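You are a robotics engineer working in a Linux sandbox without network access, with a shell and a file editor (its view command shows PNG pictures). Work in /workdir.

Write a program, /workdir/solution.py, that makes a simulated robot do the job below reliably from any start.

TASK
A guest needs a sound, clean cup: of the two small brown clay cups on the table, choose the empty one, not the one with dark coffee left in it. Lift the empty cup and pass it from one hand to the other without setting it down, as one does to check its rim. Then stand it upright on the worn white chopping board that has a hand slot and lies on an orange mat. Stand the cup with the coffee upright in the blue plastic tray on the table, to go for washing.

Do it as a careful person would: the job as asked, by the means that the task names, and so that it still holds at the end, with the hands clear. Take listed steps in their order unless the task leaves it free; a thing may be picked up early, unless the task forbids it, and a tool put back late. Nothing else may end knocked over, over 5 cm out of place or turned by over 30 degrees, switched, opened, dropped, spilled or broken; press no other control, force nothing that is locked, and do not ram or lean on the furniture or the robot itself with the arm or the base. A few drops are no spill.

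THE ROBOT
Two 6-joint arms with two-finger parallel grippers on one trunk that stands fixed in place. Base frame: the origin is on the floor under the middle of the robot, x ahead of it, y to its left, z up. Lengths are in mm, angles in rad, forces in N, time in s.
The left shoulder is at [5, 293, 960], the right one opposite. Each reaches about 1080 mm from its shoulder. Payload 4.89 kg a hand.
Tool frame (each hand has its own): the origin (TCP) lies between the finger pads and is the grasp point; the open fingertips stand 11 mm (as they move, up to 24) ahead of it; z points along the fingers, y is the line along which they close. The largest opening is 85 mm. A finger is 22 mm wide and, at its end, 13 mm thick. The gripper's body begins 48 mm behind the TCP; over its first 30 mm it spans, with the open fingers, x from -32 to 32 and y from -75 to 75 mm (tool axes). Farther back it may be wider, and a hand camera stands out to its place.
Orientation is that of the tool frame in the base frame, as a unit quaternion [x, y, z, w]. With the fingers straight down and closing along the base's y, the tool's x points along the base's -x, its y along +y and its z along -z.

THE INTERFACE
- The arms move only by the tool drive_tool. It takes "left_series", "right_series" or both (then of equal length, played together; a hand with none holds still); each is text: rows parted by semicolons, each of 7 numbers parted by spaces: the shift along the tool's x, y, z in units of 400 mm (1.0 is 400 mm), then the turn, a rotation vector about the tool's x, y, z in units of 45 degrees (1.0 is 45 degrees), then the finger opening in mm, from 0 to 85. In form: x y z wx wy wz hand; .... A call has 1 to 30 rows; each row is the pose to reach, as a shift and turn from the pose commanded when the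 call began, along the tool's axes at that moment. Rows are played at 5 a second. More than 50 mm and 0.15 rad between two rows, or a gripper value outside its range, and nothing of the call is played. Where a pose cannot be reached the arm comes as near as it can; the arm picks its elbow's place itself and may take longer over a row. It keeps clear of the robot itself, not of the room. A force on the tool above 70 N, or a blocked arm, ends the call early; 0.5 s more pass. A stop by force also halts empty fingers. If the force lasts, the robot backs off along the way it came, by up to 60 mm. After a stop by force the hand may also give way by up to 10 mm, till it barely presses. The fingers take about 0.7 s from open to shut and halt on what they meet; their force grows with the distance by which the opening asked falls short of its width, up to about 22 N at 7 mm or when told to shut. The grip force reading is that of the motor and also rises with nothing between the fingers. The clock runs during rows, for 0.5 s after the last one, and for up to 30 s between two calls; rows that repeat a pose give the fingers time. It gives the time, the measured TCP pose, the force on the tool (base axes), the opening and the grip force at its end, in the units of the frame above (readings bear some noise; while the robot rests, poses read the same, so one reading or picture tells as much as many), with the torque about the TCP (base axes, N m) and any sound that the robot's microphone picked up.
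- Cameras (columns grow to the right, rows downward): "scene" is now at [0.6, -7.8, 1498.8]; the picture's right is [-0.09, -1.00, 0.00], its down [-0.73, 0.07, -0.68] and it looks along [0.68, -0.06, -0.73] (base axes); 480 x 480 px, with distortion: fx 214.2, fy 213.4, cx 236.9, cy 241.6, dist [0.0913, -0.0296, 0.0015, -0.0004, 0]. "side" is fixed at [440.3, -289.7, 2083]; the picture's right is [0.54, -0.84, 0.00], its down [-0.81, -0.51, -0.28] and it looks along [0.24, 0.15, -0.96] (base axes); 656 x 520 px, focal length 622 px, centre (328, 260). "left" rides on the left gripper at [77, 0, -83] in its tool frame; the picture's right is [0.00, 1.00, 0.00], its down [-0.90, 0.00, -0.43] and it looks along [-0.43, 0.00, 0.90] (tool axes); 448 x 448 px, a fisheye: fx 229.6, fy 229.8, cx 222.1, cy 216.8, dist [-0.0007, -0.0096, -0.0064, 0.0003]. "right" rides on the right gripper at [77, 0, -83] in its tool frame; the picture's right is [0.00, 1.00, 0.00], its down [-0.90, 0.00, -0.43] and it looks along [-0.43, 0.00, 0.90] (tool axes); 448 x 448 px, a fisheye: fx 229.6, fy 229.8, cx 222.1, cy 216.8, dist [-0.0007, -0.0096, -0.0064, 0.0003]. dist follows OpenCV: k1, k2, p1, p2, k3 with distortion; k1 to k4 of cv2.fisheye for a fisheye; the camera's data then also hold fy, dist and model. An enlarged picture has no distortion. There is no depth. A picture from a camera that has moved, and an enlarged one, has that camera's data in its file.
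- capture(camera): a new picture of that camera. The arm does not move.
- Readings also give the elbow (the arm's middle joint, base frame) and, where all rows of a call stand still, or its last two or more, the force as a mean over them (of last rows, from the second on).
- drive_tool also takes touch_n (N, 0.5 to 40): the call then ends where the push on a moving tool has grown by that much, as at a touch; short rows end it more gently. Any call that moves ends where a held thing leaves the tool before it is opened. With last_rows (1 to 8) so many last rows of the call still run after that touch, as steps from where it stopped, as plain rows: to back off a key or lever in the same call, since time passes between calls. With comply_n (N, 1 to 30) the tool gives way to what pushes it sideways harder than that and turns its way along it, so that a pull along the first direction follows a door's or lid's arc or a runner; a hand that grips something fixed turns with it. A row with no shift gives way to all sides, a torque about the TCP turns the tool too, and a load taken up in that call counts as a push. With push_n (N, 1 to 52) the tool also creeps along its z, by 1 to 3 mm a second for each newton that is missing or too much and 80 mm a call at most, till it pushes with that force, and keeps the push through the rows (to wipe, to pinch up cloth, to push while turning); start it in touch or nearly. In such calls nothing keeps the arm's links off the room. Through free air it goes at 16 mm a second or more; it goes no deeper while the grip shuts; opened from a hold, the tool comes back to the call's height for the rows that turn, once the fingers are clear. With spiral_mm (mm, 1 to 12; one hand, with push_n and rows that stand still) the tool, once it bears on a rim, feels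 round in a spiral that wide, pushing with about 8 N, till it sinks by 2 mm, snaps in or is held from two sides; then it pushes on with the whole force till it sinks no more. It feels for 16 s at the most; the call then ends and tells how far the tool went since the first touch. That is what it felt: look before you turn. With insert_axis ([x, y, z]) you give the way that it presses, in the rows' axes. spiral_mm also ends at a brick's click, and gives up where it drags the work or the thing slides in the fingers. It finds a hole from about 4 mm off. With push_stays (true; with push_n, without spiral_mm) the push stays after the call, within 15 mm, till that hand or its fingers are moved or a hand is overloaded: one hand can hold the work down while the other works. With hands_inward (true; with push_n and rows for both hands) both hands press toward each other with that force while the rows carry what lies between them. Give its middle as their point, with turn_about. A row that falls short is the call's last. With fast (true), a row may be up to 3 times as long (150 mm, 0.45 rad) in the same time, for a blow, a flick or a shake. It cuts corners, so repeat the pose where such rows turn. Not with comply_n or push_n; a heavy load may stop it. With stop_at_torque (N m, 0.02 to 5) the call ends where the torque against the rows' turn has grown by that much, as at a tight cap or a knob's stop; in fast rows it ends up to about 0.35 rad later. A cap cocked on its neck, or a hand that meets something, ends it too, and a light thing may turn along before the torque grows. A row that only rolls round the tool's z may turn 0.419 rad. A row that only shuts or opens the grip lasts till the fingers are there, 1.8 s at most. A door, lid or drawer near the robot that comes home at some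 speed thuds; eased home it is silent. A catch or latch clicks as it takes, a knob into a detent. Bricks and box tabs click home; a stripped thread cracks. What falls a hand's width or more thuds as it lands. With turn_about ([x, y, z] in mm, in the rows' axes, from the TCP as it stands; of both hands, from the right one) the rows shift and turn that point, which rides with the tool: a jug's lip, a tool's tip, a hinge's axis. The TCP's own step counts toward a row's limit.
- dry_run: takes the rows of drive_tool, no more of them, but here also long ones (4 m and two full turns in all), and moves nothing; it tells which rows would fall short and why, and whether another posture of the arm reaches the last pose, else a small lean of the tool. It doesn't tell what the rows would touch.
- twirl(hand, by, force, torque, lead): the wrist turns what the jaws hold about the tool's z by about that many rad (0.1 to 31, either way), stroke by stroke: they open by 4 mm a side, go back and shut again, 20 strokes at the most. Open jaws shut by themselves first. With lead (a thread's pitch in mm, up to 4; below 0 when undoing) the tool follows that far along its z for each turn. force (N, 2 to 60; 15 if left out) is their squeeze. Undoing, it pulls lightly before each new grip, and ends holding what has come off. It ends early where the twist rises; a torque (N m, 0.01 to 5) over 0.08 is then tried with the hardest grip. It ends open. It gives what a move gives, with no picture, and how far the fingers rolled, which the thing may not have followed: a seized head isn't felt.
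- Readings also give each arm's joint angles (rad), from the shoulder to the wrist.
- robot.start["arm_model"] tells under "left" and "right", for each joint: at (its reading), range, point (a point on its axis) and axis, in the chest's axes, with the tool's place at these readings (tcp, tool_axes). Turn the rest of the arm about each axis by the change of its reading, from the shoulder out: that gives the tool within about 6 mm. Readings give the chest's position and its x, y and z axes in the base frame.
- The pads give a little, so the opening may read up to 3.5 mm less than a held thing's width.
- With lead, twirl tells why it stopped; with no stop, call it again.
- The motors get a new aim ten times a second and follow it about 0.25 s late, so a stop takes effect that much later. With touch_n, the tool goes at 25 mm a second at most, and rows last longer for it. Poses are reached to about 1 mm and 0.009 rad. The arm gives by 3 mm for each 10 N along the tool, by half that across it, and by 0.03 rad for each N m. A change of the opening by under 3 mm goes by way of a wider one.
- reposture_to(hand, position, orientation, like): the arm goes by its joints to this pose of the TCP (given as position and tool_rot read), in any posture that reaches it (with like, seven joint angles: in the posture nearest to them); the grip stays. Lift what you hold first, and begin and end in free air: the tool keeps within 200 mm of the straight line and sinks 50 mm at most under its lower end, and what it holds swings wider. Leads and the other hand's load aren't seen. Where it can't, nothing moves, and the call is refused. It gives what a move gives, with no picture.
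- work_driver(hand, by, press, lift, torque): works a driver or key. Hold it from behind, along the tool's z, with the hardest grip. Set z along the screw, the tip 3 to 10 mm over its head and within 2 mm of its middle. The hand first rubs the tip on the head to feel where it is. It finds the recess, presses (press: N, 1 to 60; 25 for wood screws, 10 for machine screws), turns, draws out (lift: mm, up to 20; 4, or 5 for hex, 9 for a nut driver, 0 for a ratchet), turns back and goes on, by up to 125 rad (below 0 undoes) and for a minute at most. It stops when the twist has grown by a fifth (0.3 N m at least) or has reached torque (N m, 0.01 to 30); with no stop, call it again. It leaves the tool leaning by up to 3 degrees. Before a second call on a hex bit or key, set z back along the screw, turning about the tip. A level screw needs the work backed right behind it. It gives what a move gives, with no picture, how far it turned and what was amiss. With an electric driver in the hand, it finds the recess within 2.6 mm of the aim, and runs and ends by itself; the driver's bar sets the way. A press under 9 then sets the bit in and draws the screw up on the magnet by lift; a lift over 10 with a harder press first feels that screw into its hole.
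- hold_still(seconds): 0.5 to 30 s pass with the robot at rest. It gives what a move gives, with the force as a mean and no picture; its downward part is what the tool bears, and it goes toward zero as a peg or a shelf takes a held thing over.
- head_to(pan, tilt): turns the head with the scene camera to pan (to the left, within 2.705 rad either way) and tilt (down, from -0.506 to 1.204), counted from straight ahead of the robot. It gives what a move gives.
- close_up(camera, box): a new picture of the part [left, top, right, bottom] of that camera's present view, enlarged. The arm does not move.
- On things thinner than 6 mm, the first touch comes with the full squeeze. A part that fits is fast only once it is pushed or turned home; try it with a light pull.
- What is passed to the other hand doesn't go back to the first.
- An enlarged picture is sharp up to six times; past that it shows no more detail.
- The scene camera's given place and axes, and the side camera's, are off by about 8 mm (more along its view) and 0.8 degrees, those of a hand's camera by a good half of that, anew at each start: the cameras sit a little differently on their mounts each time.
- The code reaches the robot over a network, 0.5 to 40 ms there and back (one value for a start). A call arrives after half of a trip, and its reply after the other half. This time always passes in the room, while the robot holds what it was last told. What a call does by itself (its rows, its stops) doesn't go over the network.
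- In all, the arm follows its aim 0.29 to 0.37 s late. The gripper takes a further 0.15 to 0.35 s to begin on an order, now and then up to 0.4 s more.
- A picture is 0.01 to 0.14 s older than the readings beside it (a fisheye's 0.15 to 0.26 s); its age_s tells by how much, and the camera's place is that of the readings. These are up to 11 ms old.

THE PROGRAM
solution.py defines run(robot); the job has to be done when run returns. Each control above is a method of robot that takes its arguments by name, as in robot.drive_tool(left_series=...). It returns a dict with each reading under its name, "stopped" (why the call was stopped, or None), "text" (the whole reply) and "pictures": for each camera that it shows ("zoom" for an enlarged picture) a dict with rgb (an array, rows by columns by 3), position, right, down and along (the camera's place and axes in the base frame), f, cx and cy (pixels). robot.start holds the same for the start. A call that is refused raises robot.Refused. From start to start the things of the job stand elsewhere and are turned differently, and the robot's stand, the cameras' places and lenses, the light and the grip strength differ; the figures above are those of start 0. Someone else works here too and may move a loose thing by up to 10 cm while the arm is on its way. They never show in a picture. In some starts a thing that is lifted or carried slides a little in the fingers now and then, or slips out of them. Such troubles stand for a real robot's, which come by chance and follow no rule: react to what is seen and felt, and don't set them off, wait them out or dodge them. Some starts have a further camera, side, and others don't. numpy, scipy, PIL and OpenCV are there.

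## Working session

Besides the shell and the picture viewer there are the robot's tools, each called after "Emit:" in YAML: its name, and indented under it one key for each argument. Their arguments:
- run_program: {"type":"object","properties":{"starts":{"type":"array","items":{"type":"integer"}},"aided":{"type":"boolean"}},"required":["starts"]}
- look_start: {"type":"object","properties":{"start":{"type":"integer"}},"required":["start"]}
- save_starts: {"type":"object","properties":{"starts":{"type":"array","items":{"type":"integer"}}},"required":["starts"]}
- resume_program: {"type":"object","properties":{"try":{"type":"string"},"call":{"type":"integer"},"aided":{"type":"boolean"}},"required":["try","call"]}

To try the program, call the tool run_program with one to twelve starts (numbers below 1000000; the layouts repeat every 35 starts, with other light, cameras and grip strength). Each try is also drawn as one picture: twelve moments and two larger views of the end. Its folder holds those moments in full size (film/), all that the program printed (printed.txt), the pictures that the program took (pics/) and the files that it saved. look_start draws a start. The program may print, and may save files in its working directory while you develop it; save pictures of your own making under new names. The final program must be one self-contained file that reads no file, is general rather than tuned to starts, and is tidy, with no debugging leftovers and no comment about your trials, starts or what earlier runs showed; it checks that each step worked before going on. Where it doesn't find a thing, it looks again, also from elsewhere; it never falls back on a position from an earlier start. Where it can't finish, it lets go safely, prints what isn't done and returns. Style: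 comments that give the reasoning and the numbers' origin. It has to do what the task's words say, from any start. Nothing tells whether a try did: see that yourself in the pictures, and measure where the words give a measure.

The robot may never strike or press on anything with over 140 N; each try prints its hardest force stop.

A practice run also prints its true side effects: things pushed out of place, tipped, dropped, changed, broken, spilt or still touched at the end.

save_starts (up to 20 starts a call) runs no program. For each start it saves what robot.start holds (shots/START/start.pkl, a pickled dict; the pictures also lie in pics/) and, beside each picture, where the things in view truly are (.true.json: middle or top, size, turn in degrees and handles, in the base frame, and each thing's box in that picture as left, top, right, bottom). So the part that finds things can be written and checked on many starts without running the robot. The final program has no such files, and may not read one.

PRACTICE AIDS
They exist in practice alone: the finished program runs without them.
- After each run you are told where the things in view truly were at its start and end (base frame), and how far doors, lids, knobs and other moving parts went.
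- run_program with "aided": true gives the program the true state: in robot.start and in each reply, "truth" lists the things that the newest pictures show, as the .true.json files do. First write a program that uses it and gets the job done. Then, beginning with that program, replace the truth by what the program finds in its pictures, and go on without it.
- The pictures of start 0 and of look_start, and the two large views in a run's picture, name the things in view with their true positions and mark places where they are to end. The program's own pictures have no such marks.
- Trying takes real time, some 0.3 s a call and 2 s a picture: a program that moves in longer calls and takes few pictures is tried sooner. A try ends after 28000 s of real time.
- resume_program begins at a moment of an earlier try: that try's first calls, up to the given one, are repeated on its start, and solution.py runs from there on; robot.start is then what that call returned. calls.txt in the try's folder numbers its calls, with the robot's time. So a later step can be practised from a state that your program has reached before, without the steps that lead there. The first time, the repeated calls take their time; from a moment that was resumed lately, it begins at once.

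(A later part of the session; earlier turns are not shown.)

```bash
cd /workdir; d=$(ls -d runs/* | tail -1); cut -c1-190 $d/log.txt
```

```text
grip 0.1 cams ['scene', 'right', 'left', 'side']
> work
> calibrate
    #1 t4.2 l[ 539  540 1148] w85.1 F[0.05, -0.1, 0.12] T[-0.02, -0.01, -0.03] r[ 539 -540 1150] w85.1 F[0.19, 0.01, -0.06] T[0.0, -0.02, -0.03] [657, 38, 926]t0 [743, -123, 926]t0   
  mount [ 1.7 -3.7  4.2] q0.75
  mount [ 0.3 -1.2 -5.7] q0.76
> survey
    #4 t6.1 l[ 540  539 1152] w85.1 F[0.04, -0.05, -0.05] T[0.01, 0.02, -0.02] r[ 541 -540 1151] w85.1 F[0.64, -0.01, -0.01] T[0.0, 0.03, -0.03] [657, 38, 926]t0 [743, -123, 926]t0   
    #5 t7.2  [657, 38, 926]t0 [743, -123, 926]t0   
  stand chopping board [684.6 379.  911. ] err [10.6  6. ] q0.99
  stand tray [ 635.  -613.7  920. ] err [ 14.  -50.7] q0.72
  fit [666.6  36.3 949. ] err [ 9.6 -1.7  0. ] tilt 0.0/0 q0.53
      coffee 0.00
  fit [ 752.9 -128.4  949. ] err [ 9.9 -5.4  0. ] tilt 0.0/0 q0.49
      coffee 1.00
  fit [ 950.1 -759.1  949. ] err [ 207.1 -636.1    0. ] tilt 0.0/0 q0.43
      coffee 0.00
  fit [878.9   7.9 949. ] err [135.9 130.9   0. ] tilt 0.0/0 q0.21
      coffee 0.05
  fit [920.6 -42.3 949. ] err [177.6  80.7   0. ] tilt 0.0/0 q0.34
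      coffee 0.81
> pick right empty cup -18.0
  bearing -118
    #13 t14.2 r[ 592  -17 1049] w32.3 F[-0.01, -0.24, -0.32] T[0.02, 0.0, -0.01] [657, 38, 926]t0 [743, -123, 926]t0   
  fit [654.8  38.1 949. ] err [-2.2  0.1  0. ] tilt 0.0/0 q0.51
      coffee 0.00
  fit [ 733.8 -115.7  949. ] err [-9.2  7.3  0. ] tilt 0.0/0 q0.21
      coffee 0.92
    #15 t16.2 r[607  -9 994] w32.3 F[0.31, -0.1, -0.18] T[-0.01, -0.01, 0.02] [657, 38, 926]t0 [743, -123, 926]t0   
  fit [653.8  37.8 949. ] err [-3.2 -0.2  0. ] tilt 0.0/0 q0.41
      coffee 0.00
  fit [718.9   1.7 949. ] err [ 61.9 -36.3   0. ] tilt 0.0/0 q0.15
      coffee 0.50
  fit [791.2 -96.9 949. ] err [48.2 26.1  0. ] tilt 0.0/0 q0.16
      coffee 0.00
> take right
    #17 t20.3 r[626   0 944] w32.3 F[-0.5, -0.4, 0.4] T[0.0, 0.0, 0.04] [657, 38, 926]t0 [743, -123, 926]t0 touch  
    #18 t21.8 r[628   0 944] w32.3 F[0.18, 0.19, 0.04] T[-0.04, 0.03, 0.01] [657, 38, 926]t0 [743, -123, 926]t0   
    #19 t24.2 r[628   0 945] w7.2 F[0.91, 0.39, 0.92] T[0.04, 0.04, 0.0] [655, 38, 927]t3 [743, -123, 926]t0   
    #20 t26.7 r[ 627    0 1009] w7.2 F[-0.15, 0.22, -2.42] T[-0.07, 0.09, -0.02] [654, 38, 992]t3 [743, -123, 926]t0   
  fit [ 660.8   39.5 1002.8] err [ 11.    2.3 -11.8] tilt 10.6/3 q0.48
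      depth 13.1 cup in tool [-1.6 46.2 25.4] axis in base [-10.4  -2.   56.3]
> hand_over right left
    #22 t28.6 r[ 630    0 1028] w7.2 F[-0.1, 0.09, -2.36] T[-0.11, 0.05, 0.01] [653, 37, 1005]t8 [743, -123, 926]t0   
    #23 t31.3 r[ 656  -12 1027] w7.2 F[-0.13, 0.26, -2.15] T[-0.11, -0.01, -0.01] [652, 32, 1004]t8 [743, -123, 926]t0   
    #24 t35.7 l[ 687  112 1082] w31.5 F[0.01, 0.36, 0.02] T[-0.01, 0.0, -0.01] [652, 32, 1004]t8 [743, -123, 926]t0   
  fit [ 652.8   35.7 1022.3] err [-0.9  1.9 -4.5] tilt 6.2/8 q0.49
      depth 25.2 cup in tool [ 1.8 45.2 15.6] axis in base [ 4.3  4.4 57. ]
    #27 t37.6 l[ 667  106 1065] w31.5 F[0.04, -0.25, -0.07] T[-0.04, 0.0, 0.0] [652, 32, 1004]t8 [743, -123, 926]t0   
  fit [ 652.4   35.7 1025.7] err [-1.9  0.3 -0.9] tilt 10.4/8 q0.53
      depth 31.4 cup in tool [ 1.6 46.  12.4] axis in base [ 5.8  8.5 56.4]
> take left
    #30 t41.9 l[ 650   81 1012] w31.5 F[0.5, 0.2, -0.6] T[-0.03, 0.0, -0.03] [652, 32, 1004]t8 [743, -123, 926]t0 touch  
    #31 t43.4 l[ 649   80 1014] w31.5 F[0.13, -0.46, -0.11] T[0.0, 0.01, 0.02] [652, 32, 1004]t8 [743, -123, 926]t0   
    #32 t45.9 l[ 649   79 1014] w8.9 F[0.05, -2.97, -0.04] T[0.36, -0.04, 0.09] [651, 33, 1003]t9 [743, -123, 926]t0   
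> let_go right
    #33 t48.3 r[ 655  -12 1027] w31.6 F[0.01, 0.77, -0.26] T[0.06, 0.01, 0.01] [650, 33, 1006]t12 [743, -123, 926]t0   
    #34 t50.8 r[ 642  -29 1100] w31.6 F[0.03, -0.44, -0.05] T[-0.01, -0.02, -0.01] [650, 33, 1006]t12 [743, -123, 926]t0   
  fit [ 649.4   36.9 1025.4] err [-3.2 -0.4 -3. ] tilt 12.7/12 q0.55
      depth 30.0 cup in tool [  1.9 -42.9  11. ] axis in base [ 6.4 10.8 55.9]
    #36 t55.9 r[ 543 -540 1151] w31.6 F[-0.26, -0.19, -0.07] T[-0.03, 0.03, 0.0] [650, 33, 1006]t12 [743, -123, 926]t0   
> deliver left empty cup
    #37 t60.6 l[ 683  424 1010] w7.9 F[0.05, 0.32, -0.05] T[0.14, 0.0, 0.0] [685, 380, 994]t1 [743, -123, 926]t0   
  fit [ 683.4  378.5 1011.5] err [-1.4 -2.3 -5.5] tilt 2.2/1 q0.66
      depth 26.1 cup in tool [  0.8 -43.6  13.3] axis in base [-0.5  2.1 57.3]
  stand chopping board [672.5 375.6 911. ] err [-1.5  2.6] q0.78
> lower left
    #40 t64.0 l[683 424 972] w7.9 F[0.0, 1.3, 0.1] T[0.1, -0.04, -0.02] [685, 380, 954]t3 [743, -123, 926]t0 touch  
    #41 t66.7 l[684 424 956] w7.8 F[-0.5, 0.6, -0.5] T[-0.01, -0.01, 0.0] [684, 379, 938]t3 [743, -123, 926]t0 touch stopped in row 11 (left hand): the force on the tool changed by as much a
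  fit [682.  377.5 957.5] err [-2.7 -0.8 -3.5] tilt 2.4/3 q0.68
      depth 29.4 cup in tool [  3.4 -44.6  12.9] axis in base [ 1.6 -1.8 57.2]
> let_go left
    #43 t69.4 l[684 423 957] w32.1 F[0.01, -0.04, -0.01] T[0.01, -0.02, 0.04] [684, 379, 937]t0 [743, -123, 926]t0   
    #44 t71.8 l[ 705  446 1028] w32.1 F[-0.31, -0.18, 0.18] T[0.0, 0.04, -0.04] [684, 379, 937]t0 [743, -123, 926]t0   
  fit [680.1 380.4 960. ] err [-3.9  1.4  0. ] tilt 0.0/0 q0.83
      coffee 0.00
    #46 t74.9 l[ 540  539 1150] w32.1 F[-0.26, 0.09, 0.14] T[0.02, -0.01, -0.01] [684, 379, 937]t0 [743, -123, 926]t0   
> survey
    #47 t76.4 l[ 540  541 1150] w32.1 F[-0.15, 0.11, 0.17] T[0.01, -0.01, -0.01] r[ 541 -540 1150] w31.6 F[0.29, -0.17, -0.01] T[0.04, -0.02, -0.01] [684, 379, 937]t0 [743, -123, 926]t0   
    #48 t77.4  [684, 379, 937]t0 [743, -123, 926]t0   
  stand chopping board [684.5 379.  911. ] err [10.5  6. ] q0.94
  stand tray [ 633.9 -614.1  920. ] err [ 12.9 -51.1] q0.72
  fit [696.  386.5 960. ] err [12.   7.5  0. ] tilt 0.0/0 q0.64
      coffee 0.00
  fit [ 753.8 -128.2  949. ] err [10.8 -5.2  0. ] tilt 0.0/0 q0.50
      coffee 1.00
  fit [ 949.7 -759.5  949. ] err [ 206.7 -636.5    0. ] tilt 0.0/0 q0.43
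      coffee 0.00
  fit [875.6 -54.8 949. ] err [132.6  68.2   0. ] tilt 0.0/0 q0.24
      coffee 0.00
  fit [742.3 780.2 949. ] err [ 58.3 401.2 -11. ] tilt 0.0/0 q0.19
      coffee 0.00
> pick right coffee cup 0.0
  bearing -180
    #56 t84.1 r[ 668 -129 1053] w31.6 F[-0.17, -0.15, 0.03] T[0.0, -0.01, 0.02] [684, 379, 937]t0 [743, -123, 926]t0   
  fit [ 741.5 -122.7  949. ] err [-1.5  0.3  0. ] tilt 0.0/0 q0.62
      coffee 1.00
  fit [887.2 -45.3 949. ] err [144.2  77.7   0. ] tilt 0.0/0 q0.37
      coffee 0.40
  fit [ 784.7 -195.5  949. ] err [ 41.7 -72.5   0. ] tilt 0.0/0 q0.19
      coffee 0.04
    #58 t86.3 r[ 674 -123  998] w31.6 F[0.43, 0.27, -0.58] T[0.03, 0.0, -0.01] [684, 379, 937]t0 [743, -123, 926]t0   
  fit [ 741.6 -123.2  949. ] err [-1.4 -0.2  0. ] tilt 0.0/0 q0.55
      coffee 1.00
  fit [877.5 -39.1 949. ] err [134.5  83.9   0. ] tilt 0.0/0 q0.34
      coffee 0.32
  fit [ 810.  -180.2  949. ] err [ 67.  -57.2   0. ] tilt 0.0/0 q0.15
      coffee 0.00
> take right
    #60 t90.3 r[ 695 -122  951] w31.6 F[1.3, -0.1, -0.3] T[0.0, -0.03, 0.01] [684, 379, 937]t0 [743, -123, 926]t0 touch  
    #61 t91.8 r[ 691 -124  950] w31.6 F[0.05, -0.43, 0.02] T[-0.05, 0.02, -0.01] [684, 379, 937]t0 [743, -123, 926]t0   
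    #62 t93.2 r[ 694 -124  952] w31.6 F[0.03, -0.06, 0.31] T[0.0, -0.02, -0.02] [684, 379, 937]t0 [743, -123, 926]t0   
    #63 t95.7 r[ 694 -124  951] w5.6 F[-0.15, 0.19, -0.01] T[-0.03, 0.04, -0.01] [684, 379, 937]t0 [743, -124, 926]t0   
    #64 t97.9 r[ 694 -124 1006] w6.2 F[-0.35, -0.13, -2.88] T[0.0, 0.15, -0.01] [684, 379, 937]t0 [737, -124, 946]t22   
  fit [ 746.  -124.8  986.5] err [ 5.8  9.8 20.3] tilt 28.7/22 q0.27
      depth 12.9 cup in tool [-0.7 42.6 36. ] axis in base [  7.8 -26.4  50.3]
!! pick the coffee cup has slid to the fingertips
> free_hands
> lower right
    #66 t100.3 r[ 694 -120  982] w5.4 F[-0.1, 0.3, -2.3] T[0.02, 0.15, 0.0] [684, 379, 937]t0 [748, -136, 936]t19 touch stopped in row 8 (right hand): the force on the tool changed by as muc
> let_go right
    #67 t102.5 r[ 694 -120  983] w32.1 F[-0.1, 0.0, -0.35] T[-0.02, -0.01, 0.01] [684, 379, 937]t0 [741, -145, 926]t0   
    #68 t105.0 r[ 660  -97 1047] w32.1 F[-0.09, -0.31, 0.27] T[-0.01, 0.02, -0.02] [684, 379, 937]t0 [741, -145, 926]t0   
> survey
    #69 t109.9 l[ 540  540 1150] w32.1 F[0.11, 0.01, -0.13] T[-0.03, -0.01, 0.02] r[ 539 -540 1148] w32.1 F[-0.06, -0.08, 0.07] T[-0.04, 0.0, 0.02] [684, 379, 937]t0 [741, -145, 926]t0   
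    #70 t110.9  [684, 379, 937]t0 [741, -145, 926]t0   
  stand chopping board [683.8 379.5 911. ] err [9.8 6.5] q0.94
  stand tray [ 634.1 -613.8  920. ] err [ 13.1 -50.8] q0.72
  fit [ 750.9 -150.   949. ] err [ 9.9 -5.   0. ] tilt 0.0/0 q0.54
      coffee 1.00
  fit [696.1 386.7 960. ] err [12.1  7.7  0. ] tilt 0.0/0 q0.64
      coffee 0.00
  fit [ 949.1 -759.9  949. ] err [ 208.1 -614.9    0. ] tilt 0.0/0 q0.42
      coffee 0.00
  fit [876.5 -55.8 949. ] err [135.5  89.2   0. ] tilt 0.0/0 q0.23
      coffee 0.00
  fit [742.6 779.3 949. ] err [ 58.6 400.3 -11. ] tilt 0.0/0 q0.19
      coffee 0.00
> pick right coffee cup 0.0
  bearing -180
    #78 t117.8 r[ 664 -150 1056] w32.1 F[0.26, 0.09, 0.16] T[-0.04, -0.03, 0.0] [684, 379, 937]t0 [741, -145, 926]t0   
  fit [ 739.8 -143.4  949. ] err [-1.2  1.6  0. ] tilt 0.0/0 q0.61
      coffee 1.00
  fit [889.7 -47.2 949. ] err [148.7  97.8   0. ] tilt 0.0/0 q0.32
      coffee 0.48
  fit [ 793.4 -206.3  949. ] err [ 52.4 -61.3   0. ] tilt 0.0/0 q0.17
      coffee 0.00
    #80 t120.0 r[ 676 -145  999] w32.1 F[-0.16, 0.23, -0.29] T[0.03, 0.01, -0.01] [684, 379, 937]t0 [741, -145, 926]t0   
  fit [ 740.9 -143.1  949. ] err [-0.1  1.9  0. ] tilt 0.0/0 q0.55
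      coffee 1.00
  fit [880.4 -40.4 949. ] err [139.4 104.6   0. ] tilt 0.0/0 q0.35
      coffee 0.37
  fit [ 811.4 -198.3  949. ] err [ 70.4 -53.3   0. ] tilt 0.0/0 q0.16
      coffee 0.00
> take right
    #82 t124.0 r[ 690 -142  950] w32.1 F[0.8, -0.6, -1.2] T[0.04, -0.01, -0.01] [684, 379, 937]t0 [741, -145, 926]t0 touch  
    #83 t125.5 r[ 692 -143  952] w32.1 F[0.21, -0.09, -0.19] T[-0.05, -0.03, -0.02] [684, 379, 937]t0 [741, -145, 926]t0   
    #84 t127.7 r[ 692 -144  952] w7.2 F[0.16, -0.09, 0.03] T[0.06, 0.09, 0.02] [684, 379, 937]t0 [741, -143, 926]t1   
    #85 t130.0 r[ 691 -142 1006] w7.2 F[-0.15, -0.03, -2.81] T[0.03, 0.12, -0.01] [684, 379, 937]t0 [741, -142, 980]t1   
  fit [ 741.3 -141.7  999. ] err [ 1.3 -0.7 -4. ] tilt 3.4/1 q0.51
      depth 18.1 cup in tool [ 0.1 44.9 23.5] axis in base [-2.4  2.5 57.2]
> deliver right coffee cup
    #87 t136.3 r[ 585 -615 1014] w5.9 F[-0.17, 0.29, -2.87] T[0.03, 0.13, 0.01] [684, 379, 937]t0 [634, -615, 985]t1   
  fit [ 641.1 -616.8  996.2] err [  9.1  -2.8 -11.7] tilt 5.7/1 q0.55
      depth 3.5 cup in tool [-2.4 47.7 34. ] axis in base [-5.1  2.5 57. ]
  stand tray [ 629.2 -560.6  920. ] err [8.2 2.4] q0.53
    #90 t138.9 r[ 575 -560 1028] w5.9 F[-0.11, 0.09, -2.8] T[0.01, 0.14, -0.02] [684, 379, 937]t0 [622, -558, 994]t7   
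  fit [ 632.7 -561.   997.6] err [ 12.4  -1.8 -19.3] tilt 5.3/7 q0.54
      depth -7.7 cup in tool [-3.6 49.5 41.3] axis in base [-4.3 -3.1 57.1]
  stand tray [ 630.3 -549.9  920. ] err [ 9.3 13.1] q0.52
> lower right
    #93 t141.9 r[ 577 -558  997] w5.9 F[-0.8, -0.2, -2.9] T[-0.02, 0.14, -0.01] [684, 379, 937]t0 [621, -558, 960]t11 touch  
    #94 t145.2 r[ 577 -559  976] w5.9 F[0.5, 0.0, -2.6] T[-0.01, 0.15, 0.02] [684, 379, 937]t0 [620, -559, 939]t11 touch  
!! deliver the coffee cup didn't touch down
> free_hands
> lower right
    #95 t146.5 r[ 577 -558  975] w5.9 F[1.3, -0.1, -3.1] T[0.01, 0.13, 0.01] [684, 379, 937]t0 [620, -558, 938]t11 touch  
> let_go right
    #96 t148.9 r[ 577 -558  975] w32.1 F[-0.42, -0.02, -0.79] T[-0.01, 0.02, 0.04] [684, 379, 937]t0 [614, -559, 930]t0   
    #97 t151.4 r[ 566 -561 1052] w32.1 F[-0.08, 0.0, 0.09] T[0.0, -0.01, -0.01] [684, 379, 937]t0 [614, -559, 930]t0   
> survey
    #98 t156.3 l[ 540  539 1150] w32.1 F[0.09, -0.03, 0.08] T[0.0, 0.0, -0.01] r[ 540 -540 1151] w32.1 F[0.06, -0.01, 0.29] T[0.0, 0.0, -0.01] [684, 379, 937]t0 [614, -559, 930]t0   
    #99 t157.3  [684, 379, 937]t0 [614, -559, 930]t0   
  stand chopping board [684.5 379.1 911. ] err [10.5  6.1] q0.93
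  stand tray [ 635.  -613.1  920. ] err [ 14.  -50.1] q0.64
  fit [ 621.1 -580.4  953. ] err [  7.1 -21.4   0. ] tilt 0.0/0 q0.57
      coffee 1.00
  fit [696.4 386.4 960. ] err [12.4  7.4  0. ] tilt 0.0/0 q0.65
      coffee 0.00
  fit [ 949.3 -760.1  949. ] err [ 335.3 -201.1   -4. ] tilt 0.0/0 q0.41
      coffee 0.00
  fit [875.8 -55.1 949. ] err [ 191.8 -434.1  -11. ] tilt 0.0/0 q0.23
      coffee 0.00
  fit [738.4 775.7 949. ] err [ 54.4 396.7 -11. ] tilt 0.0/0 q0.21
      coffee 0.00
```

```bash
cd /workdir && ls && ls dev runs && wc -l dev/main.py && sed -n 1,420p dev/main.py
```

```text
dev
pics
runs
shots
solution.py
start0
dev:
aided1.py
cam.py
debug.py
lib0.py
m.png
main.py
mont.py
pk.py
scene0.png
scene1.png
scene2.png
scene3.png
summ.py
t1.py
t2.py
t3.py
t4.py
t5.py
t6.py
vision.py

runs:
003_start0
004_start0
005_start0
006_start1
006_start2
006_start3
006_start4
006_start5
006_start6
007_start1
007_start2
008_start1
745 dev/main.py
"""Pass the empty clay cup from hand to hand onto the board; stand the coffee cup in the tray.

The cups are wider (104 mm) than the grippers open (85 mm), so a hand pinches the wall: one
finger inside, one outside, leaning as the wall flares. Things are found by fitting outlines
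of known size to the pictures. Lengths are in mm, angles in degrees, forces in N.
"""
import cv2
import numpy as np
from scipy.spatial.transform import Rotation

UP = np.array([0.0, 0.0, 1.0])
SIDE = {"left": 1, "right": -1}
EMPTY, COFFEE = "empty cup", "coffee cup"

# The table top, and the part of it (middle, half sizes) that the arms can work on.
TABLE_Z = 900.0
ZONE_MIDDLE, ZONE_HALF = np.array([700.0, 0.0]), np.array([280.0, 780.0])

# The cup, measured in side and top views. Its frame sits in the middle of the lip's widest
# ring, z up. The rings (radius, height) are those that can form its outline.
LIP_R, LIP_Z = 52.3, 49.0
CUP_RINGS = np.array([(LIP_R, 0.0), (51.3, 2.2), (49.5, 3.0), (51.0, -3.0),
                      (42.5, -29.0), (36.5, -43.0), (33.0, -48.0)])
WALL_TOP = np.array([49.0, 3.0])    # radius and height where the wall's mid-line ends
WALL_LEAN = 20.0                    # the wall's flare: pads leaning so hold the cup level
WALL_WIDTHS = (3.0, 13.0)           # grip readings that mean "wall held" (it is 6 to 8 thick)
COFFEE_DEPTH = 26.0                 # the coffee's surface lies this far under the lip

# The pinch. The fingertips stand 24 ahead of the TCP when shut. They go as deep as they can,
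# since a deep grip outlasts a slide: nearly the pad's 37 mm, but short of the coffee.
TIP = 24.0
DEPTH = {EMPTY: 32.0, COFFEE: 25.0}
LEAST_DEPTH = 13.0                  # with less than this left, the cup is gripped anew
AJAR = 32.0                         # leaves 12 of play on each side of the wall
HOVER = 25.0                        # fingertips this far over the rim for the last look
# Two hands on opposite walls would meet at the knuckles. Swung this far about their
# closing axes, one back and one forward, they pass each other.
SWING = 18.0

# Cups travel low, so that one that slips has only a short way to fall: clear of the tray's
# 29 mm wall even after a slide of 20, and higher only to cross the other cup (52 tall).
CARRY = {EMPTY: 65.0, COFFEE: 55.0}
CARRY_OVER_CUP = 85.0

ATTEMPTS = 6


class Setback(Exception):
    """A step didn't work out; the hands are freed and the cup is looked for again."""


# ---------------------------------------------------------------- geometry

class Pose:
    """A frame, or a stack of frames: origin p, axes as the columns of R."""

    def __init__(self, p, R=np.eye(3)):
        self.p, self.R = np.asarray(p, float), np.asarray(R, float)

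    def __mul__(self, other):
        return Pose(self.p + (self.R @ other.p[..., None])[..., 0], self.R @ other.R)

    def inverse(self):
        back = np.swapaxes(self.R, -1, -2)
        return Pose(-(back @ self.p[..., None])[..., 0], back)

    def place(self, points):
        """Rows of points given in this frame, in the outer frame."""
        return points @ np.swapaxes(self.R, -1, -2) + self.p[..., None, :]

    def shifted(self, by):
        return Pose(self.p + by, self.R)

    def backed(self, by):
        """A tool pose drawn back along its fingers."""
        return self.shifted(-by * self.R[:, 2])

    def tilt(self):
        return np.degrees(np.arccos(np.clip(self.R[2, 2], -1, 1)))


def nudge(x):
    """The pose for a shift and a rotation vector (six numbers, or rows of six)."""
    x = np.asarray(x, float)
    return Pose(x[..., :3], Rotation.from_rotvec(x[..., 3:], degrees=True).as_matrix())


def heading(angle):
    return np.array([np.cos(np.radians(angle)), np.sin(np.radians(angle)), 0.0])


def apart(a, b):
    """Distance as seen from above."""
    return np.linalg.norm((a - b)[:2])


def off_line(point, a, b):
    """Distance of a point from the stretch a-b, as seen from above."""
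    along = (b - a)[:2]
    t = np.clip((point - a)[:2] @ along / (along @ along + 1e-9), 0, 1)
    return apart(point, a + t * (b - a))


def pinch(hand, bearing, swing, depth):
    """The tool's pose in the cup's frame for a pinch of the wall at this bearing."""
    out, lean = heading(bearing), np.radians(WALL_LEAN)
    z = -(np.cos(lean) * UP + np.sin(lean) * out)
    y = SIDE[hand] * (np.cos(lean) * out - np.sin(lean) * UP)
    middle = WALL_TOP @ [out, UP] + z * depth / 2
    # The swing turns about the middle of the gripped part, so the pads stay square on the wall.
    return (Pose(middle, np.column_stack([np.cross(y, z), y, z]))
            * nudge([0, 0, 0, 0, swing, 0])).backed(TIP - depth / 2)


def bearing_of(tool, cup):
    """Where on the cup the tool is, as a bearing in the cup's frame."""
    x, y, _ = (cup.inverse() * tool.backed(-TIP / 2)).p
    return np.degrees(np.arctan2(y, x))


def levelled(cup):
    """The cup's frame turned upright the shortest way."""
    turn = Rotation.align_vectors([UP], [cup.R[:, 2]])[0]
    return Pose(cup.p, turn.as_matrix() @ cup.R)


# ---------------------------------------------------------------- vision

class View:
    """A picture in which points of the base frame can be looked up."""

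    def __init__(self, picture):
        self.lens = picture
        self.pose = Pose(picture["position"],
                         np.column_stack([picture[k] for k in ("right", "down", "along")]))
        self.rgb = np.asarray(picture["rgb"], np.float32)

    def pixels(self, points):
        """OpenCV's camera models; rays far outside the picture are held at its outside."""
        lens, k = self.lens, self.lens.get("dist")
        x, y, z = np.moveaxis((points - self.pose.p) @ self.pose.R, -1, 0)
        if lens.get("model") == "fisheye":
            r = np.hypot(x, y) + 1e-9
            angle = np.minimum(np.arctan2(r, z), 1.4)
            s = angle * np.polyval([*k[::-1], 1.0], angle ** 2) / r
            u, v = x * s, y * s
        else:
            u, v = (np.clip(w / np.maximum(z, 1e-3), -1.4, 1.4) for w in (x, y))
            if k is not None:
                r2 = u * u + v * v
                s = np.polyval([k[4], k[1], k[0], 1.0], r2)
                u, v = (u * s + 2 * k[2] * u * v + k[3] * (r2 + 2 * u * u),
                        v * s + 2 * k[3] * u * v + k[2] * (r2 + 2 * v * v))
        return lens["cx"] + lens["f"] * u, lens["cy"] + lens.get("fy", lens["f"]) * v

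    def colours(self, points):
        """The colours at rows of points; black outside the picture."""
        u, v = (np.atleast_2d(w).astype(np.float32) for w in self.pixels(points))
        return cv2.remap(self.rgb, u, v, cv2.INTER_LINEAR)


def clayness(rgb):
    """About 0.2 on the red-brown clay; about 0 on the orange wood and on all that is grey."""
    return (rgb[..., 0] - 2 * rgb[..., 1] + rgb[..., 2]) / (rgb.sum(-1) + 30)


def warmth(rgb):
    """Over 0.25 on wood and clay, near 0 on the board and on coffee, about -0.1 on the tray."""
    return (rgb[..., 0] - rgb[..., 2]) / (rgb.sum(-1) + 30)


def best_fit(score, reach, first=2000, rounds=16, count=200, keep=24):
    """The nudge within +-reach that scores best, by differential evolution.

    score(rows, coarse) rates many nudges at once. coarse falls from 1 to 0: edges are first
    sought in a wide band, which finds them from afar, then in a narrow one, which is exact.
    """
    rng = np.random.default_rng(0)
    x = rng.uniform(-1, 1, (first, 6)) * reach
    x[0] = 0
    for k in range(rounds):
        best = x[np.argsort(-score(x, max(0.0, 1 - k / (rounds - 6))))[:keep]]
        a, b, c = best[rng.integers(keep, size=(3, count))]
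        bred = (a + best[0]) / 2 if k > 3 else a
        bred = bred + rng.uniform(0.3, 1.0, (count, 1)) * (b - c)
        bred += rng.normal(size=bred.shape) * reach * 0.04 * 0.78 ** k
        x = np.vstack([best, np.clip(bred, -reach, reach)])
    return best[0]


def mount_error(shots):
    """How a hand camera really sits, from (view, tool pose) pairs with the fingers wide open.

    The pads' outline is known in the tool frame (22 wide, 6.5 thick, tips 11 ahead of the
    TCP, 85 apart) and shows dark against the table. Gives the correction and its score.
    """
    w = 42.6
    corners = np.array([(-11, w, -20), (-11, w, 11), (11, w, 11), (11, w + 6.5, 11), (11, w + 6.5, 3)])
    t = np.linspace(0.15, 0.85, 7)[:, None]
    points = np.vstack([a + t * (b - a) for a, b in zip(corners[:-1], corners[1:])])
    out = np.repeat([(-0.7, -0.7, 0), (0, -1, 0), (0.7, 0, 0.7), (0, 1, 0)], len(t), axis=0)
    points, out = (np.vstack([v, v * [1, -1, 1]]) for v in (points, out))
    reach = np.array([10, 10, 20, 1, 1, 1.0])   # over three times the stated mounting errors

    def score(x, coarse):
        gap, total = 0.6 + 2.5 * coarse, 0
        for view, tool in shots:
            seen_as = view.pose * nudge(x).inverse() * view.pose.inverse() * tool
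            dark, light = (view.colours(seen_as.place(points + s * gap * out)).max(-1) for s in (-1, 1))
            total = total + np.tanh((light - dark) / 120).mean(-1)
        return total / len(shots) - 0.02 * ((x / reach) ** 2).sum(-1)

    x = best_fit(score, reach)
    return nudge(x), score(x[None], 0.3)[0]


def cup_outline(cups, eye, count):
    """Points of each cup's outline and its outward normals, in the plane of the lip.

    Seen from the eye, each ring covers a circle in that plane; the outline is their hull.
    """
    normals = np.array([heading(a) for a in np.arange(count) * 360 / count])
    eye = (cups.inverse() * Pose(eye)).p
    height = np.maximum(eye[:, 2:], 10.0)
    scale = height / (height - CUP_RINGS[:, 1])
    extent = ((1 - scale)[..., None] * (eye @ normals.T)[:, None]
              + (scale * CUP_RINGS[:, 0])[..., None])
    ring = extent.argmax(1)
    scale = np.take_along_axis(scale, ring, 1)[..., None]
    points = (1 - scale) * (eye * [1, 1, 0])[:, None] + scale * CUP_RINGS[ring, :1] * normals
    return cups.place(points), normals @ np.swapaxes(cups.R, -1, -2)


def cup_score(view, cups, gap, count=48):
    """0 to 1: how much of each outline has clay just inside and something else just outside."""
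    points, normals = cup_outline(cups, view.pose.p, count)
    inner, outer = view.colours(points - gap * normals), view.colours(points + gap * normals)
    tint = np.tanh((clayness(inner) - clayness(outer)) / 0.12)
    step = np.tanh(np.linalg.norm(inner - outer, axis=-1) / 80) * np.clip(0.5 + 2 * tint, 0, 1)
    return (np.clip((clayness(inner) - 0.02) / 0.08, 0, 1) * (tint + step) / 2).mean(-1)


def fit_cup(views, guess, reach, pivot=None, pull=0.01):
    """The cup's pose and score; the guess is nudged in the pivot's frame and pulls lightly."""
    reach, pivot = np.array(reach, float), pivot or guess
    local = pivot.inverse() * guess
    # The narrowest band is 1.3 pixels, but no less than the hand-made lip is out of round.
    fine = [max(1.6, 1.3 * np.linalg.norm(v.pose.p - guess.p) / v.lens["f"]) for v in views]

    def match(x, coarse):
        cups = pivot * nudge(x) * local
        return np.mean([cup_score(v, cups, gap + 5 * coarse) for v, gap in zip(views, fine)], axis=0)

    x = best_fit(lambda x, coarse: match(x, coarse) - pull * ((x / (reach + 1e-6)) ** 2).sum(-1),
                 reach, first=1500 if reach[3:].any() else 200)
    return pivot * nudge(x) * local, match(x[None], 0.3)[0]


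def cup_candidates(view, middle, half, most):
    """The likeliest places of standing cups in an area, best first."""
    grid = np.mgrid[-half[0]:half[0]:7.0, -half[1]:half[1]:7.0].reshape(2, -1).T + middle[:2]
    grid = np.column_stack([grid, np.full(len(grid), TABLE_Z + LIP_Z + 3)])
    score = np.concatenate([cup_score(view, Pose(part), 7.0, 32)
                            for part in np.array_split(grid, len(grid) // 4000 + 1)])
    found = []
    while len(found) < most and score.max() > 0.2:
        found.append(Pose(grid[score.argmax()]))
        score[np.linalg.norm(grid - found[-1].p, axis=1) < 1.5 * LIP_R] = 0
    return found


def coffee_share(view, cup):
    """How much of the spot where coffee would show is without the clay's colour."""
    spots = np.array([r * heading(a) for r in (8, 16, 24, 30) for a in range(0, 360, 15)])
    spots -= COFFEE_DEPTH * UP
    eye = (cup.inverse() * Pose(view.pose.p)).p
    at_lip = spots + (eye - spots) * COFFEE_DEPTH / (COFFEE_DEPTH + eye[2])
    spots = spots[np.linalg.norm(at_lip, axis=1) < 38]      # the rest is behind the near wall
    if not len(spots):
        return 0.0
    rgb = view.colours(cup.place(spots))
    return float(np.mean((warmth(rgb) < 0.13) & (clayness(rgb) < 0.06)))


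class Stand:
    """A rectangular thing that a cup is to stand on or in."""

    def __init__(self, name, size, edge_height, floor_height, warmths):
        self.name, self.half, self.warmths = name, np.array(size) / 2, warmths
        self.edge_z, self.floor_z = TABLE_Z + edge_height, TABLE_Z + floor_height
        self.pose = None

    def margin(self, point):
        """How far a point lies inside the outline; below 0 outside."""
        return np.min(self.half - np.abs((self.pose.inverse() * Pose(point)).p[:2]))

    def fit(self, views, guess, reach, warmths):
        """The pose and score of the outline: own colour inside it, wood outside.

        Dark and clay-coloured points (hands, cups, the floor) count neither way.
        """
        t = np.linspace(-0.9, 0.9, 10)
        edge = np.array([(s, v, 0) for s in (-1, 1) for v in t] + [(v, s, 0) for s in (-1, 1) for v in t])
        out = np.trunc(edge)
        edge = edge * [*self.half, 0]
        fill = np.vstack([edge[::2] * 0.7, edge[1::4] * 0.3])

        def evidence(view, points):
            rgb = view.colours(points)
            warm, lit = warmth(rgb), rgb.max(-1) > 100
            own = lit & (warm > warmths[0]) & (warm < warmths[1])
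            return (1.0 * own - (lit & (warm > 0.2) & (clayness(rgb) < 0.08))).mean(-1)

        def score(x, coarse):
            poses, gap = guess * nudge(x), 7 + 25 * coarse
            return np.mean([evidence(v, poses.place(edge - gap * out)) + evidence(v, poses.place(fill))
                            - evidence(v, poses.place(edge + gap * out)) for v in views], axis=0) / 3

        x = best_fit(score, np.array(reach, float), first=4000)
        return guess * nudge(x), score(x[None], 0.3)[0]

    def search(self, view):
        """Look for it, by its own colour, all over the work zone."""
        pose, score = self.fit([view], Pose([*ZONE_MIDDLE, self.edge_z]),
                               [*ZONE_HALF, 0, 0, 0, 90], self.warmths)
        if score > 0.5:
            self.pose = pose
        return score > 0.5

    def follow(self, views):
        """Find it again near its last place. Close to, a hand camera bleaches the tray white."""
        pose, score = self.fit(views, self.pose, [130, 130, 0, 0, 0, 40], (-1.0, 0.15))
        if score > 0.3:
            self.pose = pose
        return score > 0.3


# ---------------------------------------------------------------- the robot

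class Rig:
    """The robot's arms and cameras, in poses of the base frame."""

    def __init__(self, robot):
        self.robot, self.reading = robot, robot.start
        self.opening = dict.fromkeys(SIDE, 85.0)
        self.mount = {}

    def tool(self, hand):
        return Pose(self.reading[hand + "_position"],
                    Rotation.from_quat(self.reading[hand + "_tool_rot"]).as_matrix())

    def holds(self, hand):
        return (self.opening[hand] == 0
                and WALL_WIDTHS[0] < self.reading[hand + "_grip_width"] < WALL_WIDTHS[1])

    def way(self, hand, goal):
        """The shift and rotation vector (rad) from the tool to a goal, in the tool's axes."""
        step = self.tool(hand).inverse() * goal
        return np.concatenate([step.p, Rotation.from_matrix(step.R).as_rotvec()])

    def rows(self, hand, way, shares):
        unit = way / np.repeat([400, np.pi / 4], 3)
        return ";".join(" ".join(f"{v:.5f}" for v in [*unit * s, self.opening[hand]]) for s in shares)

    def drive(self, ways, shares, **options):
        series = {hand + "_series": self.rows(hand, way, shares) for hand, way in ways.items()}
        self.reading = self.robot.drive_tool(**series, **options)
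        return self.reading["stopped"]

    def reaches(self, hand, goal):
        series = self.rows(hand, self.way(hand, goal), (0.25, 0.5, 0.75, 1))
        return "every row is in reach" in self.robot.dry_run(**{hand + "_series": series})["text"]

    def move(self, goals, speed=140.0, within=8.0):
        """Go straight to the goals, easing in and out, and stand still for the next picture."""
        for _ in range(4):
            ways = {hand: self.way(hand, goal) for hand, goal in goals.items()}
            # Rows play at 5 a second. Easing makes the longest 1.6 times the mean, so a mean of
            # 28 mm or 0.085 rad stays under the limits; what 28 rows can't cover is left over.
            need = max(max(np.linalg.norm(w[:3]) / (speed / 5), np.linalg.norm(w[3:]) / 0.085)
                       for w in ways.values())
            count = int(np.clip(np.ceil(need), 2, 28))
            eased = (1 - np.cos(np.pi * np.minimum(np.arange(1, count + 3) / count, 1))) / 2
            stopped = self.drive(ways, eased * min(1.0, 28 / max(need, 1.0)))
            if stopped:
                raise Setback(f"a move was stopped ({stopped})")
            left = [self.way(hand, goal) for hand, goal in goals.items()]
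            miss = max(max(np.linalg.norm(w[:3]), 100 * np.linalg.norm(w[3:])) for w in left)
            if miss < within:
                return
        if miss > 8:
            raise Setback(f"a pose was missed by {miss:.0f} mm")

    def feel(self, hand, goal, speed, force):
        """Creep to the goal; True if a touch (or the loss of the load) ended the move."""
        way = self.way(hand, goal)
        count = int(np.clip(np.ceil(np.linalg.norm(way[:3]) / (speed / 5)), 2, 28))
        shares = np.minimum(np.arange(1, count + 2) / count, 1)
        return bool(self.drive({hand: way}, shares, touch_n=force))

    def fingers(self, hand, opening):
        """Six still rows cover the gripper's delay (0.75 s at most) and most of its stroke."""
        self.opening[hand] = opening
        self.drive({hand: np.zeros(6)}, np.zeros(6))

    def view(self, camera):
        view = View(self.robot.capture(camera=camera)["pictures"][camera])
        if camera in self.mount:
            view.pose = view.pose * self.mount[camera]
        return view

    def enlarged(self, scene, point):
        """A close-up from the scene camera of about 260 mm round a point."""
        u, v = scene.pixels(point)
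        half = 130 * scene.lens["f"] / np.linalg.norm(point - scene.pose.p)
        u, v = np.clip([u, v], half, np.array(scene.rgb.shape[1::-1]) - half - 1)
        box = [int(u - half), int(v - half), int(u + half), int(v + half)]
        return View(self.robot.close_up(camera="scene", box=box)["pictures"]["zoom"])
```

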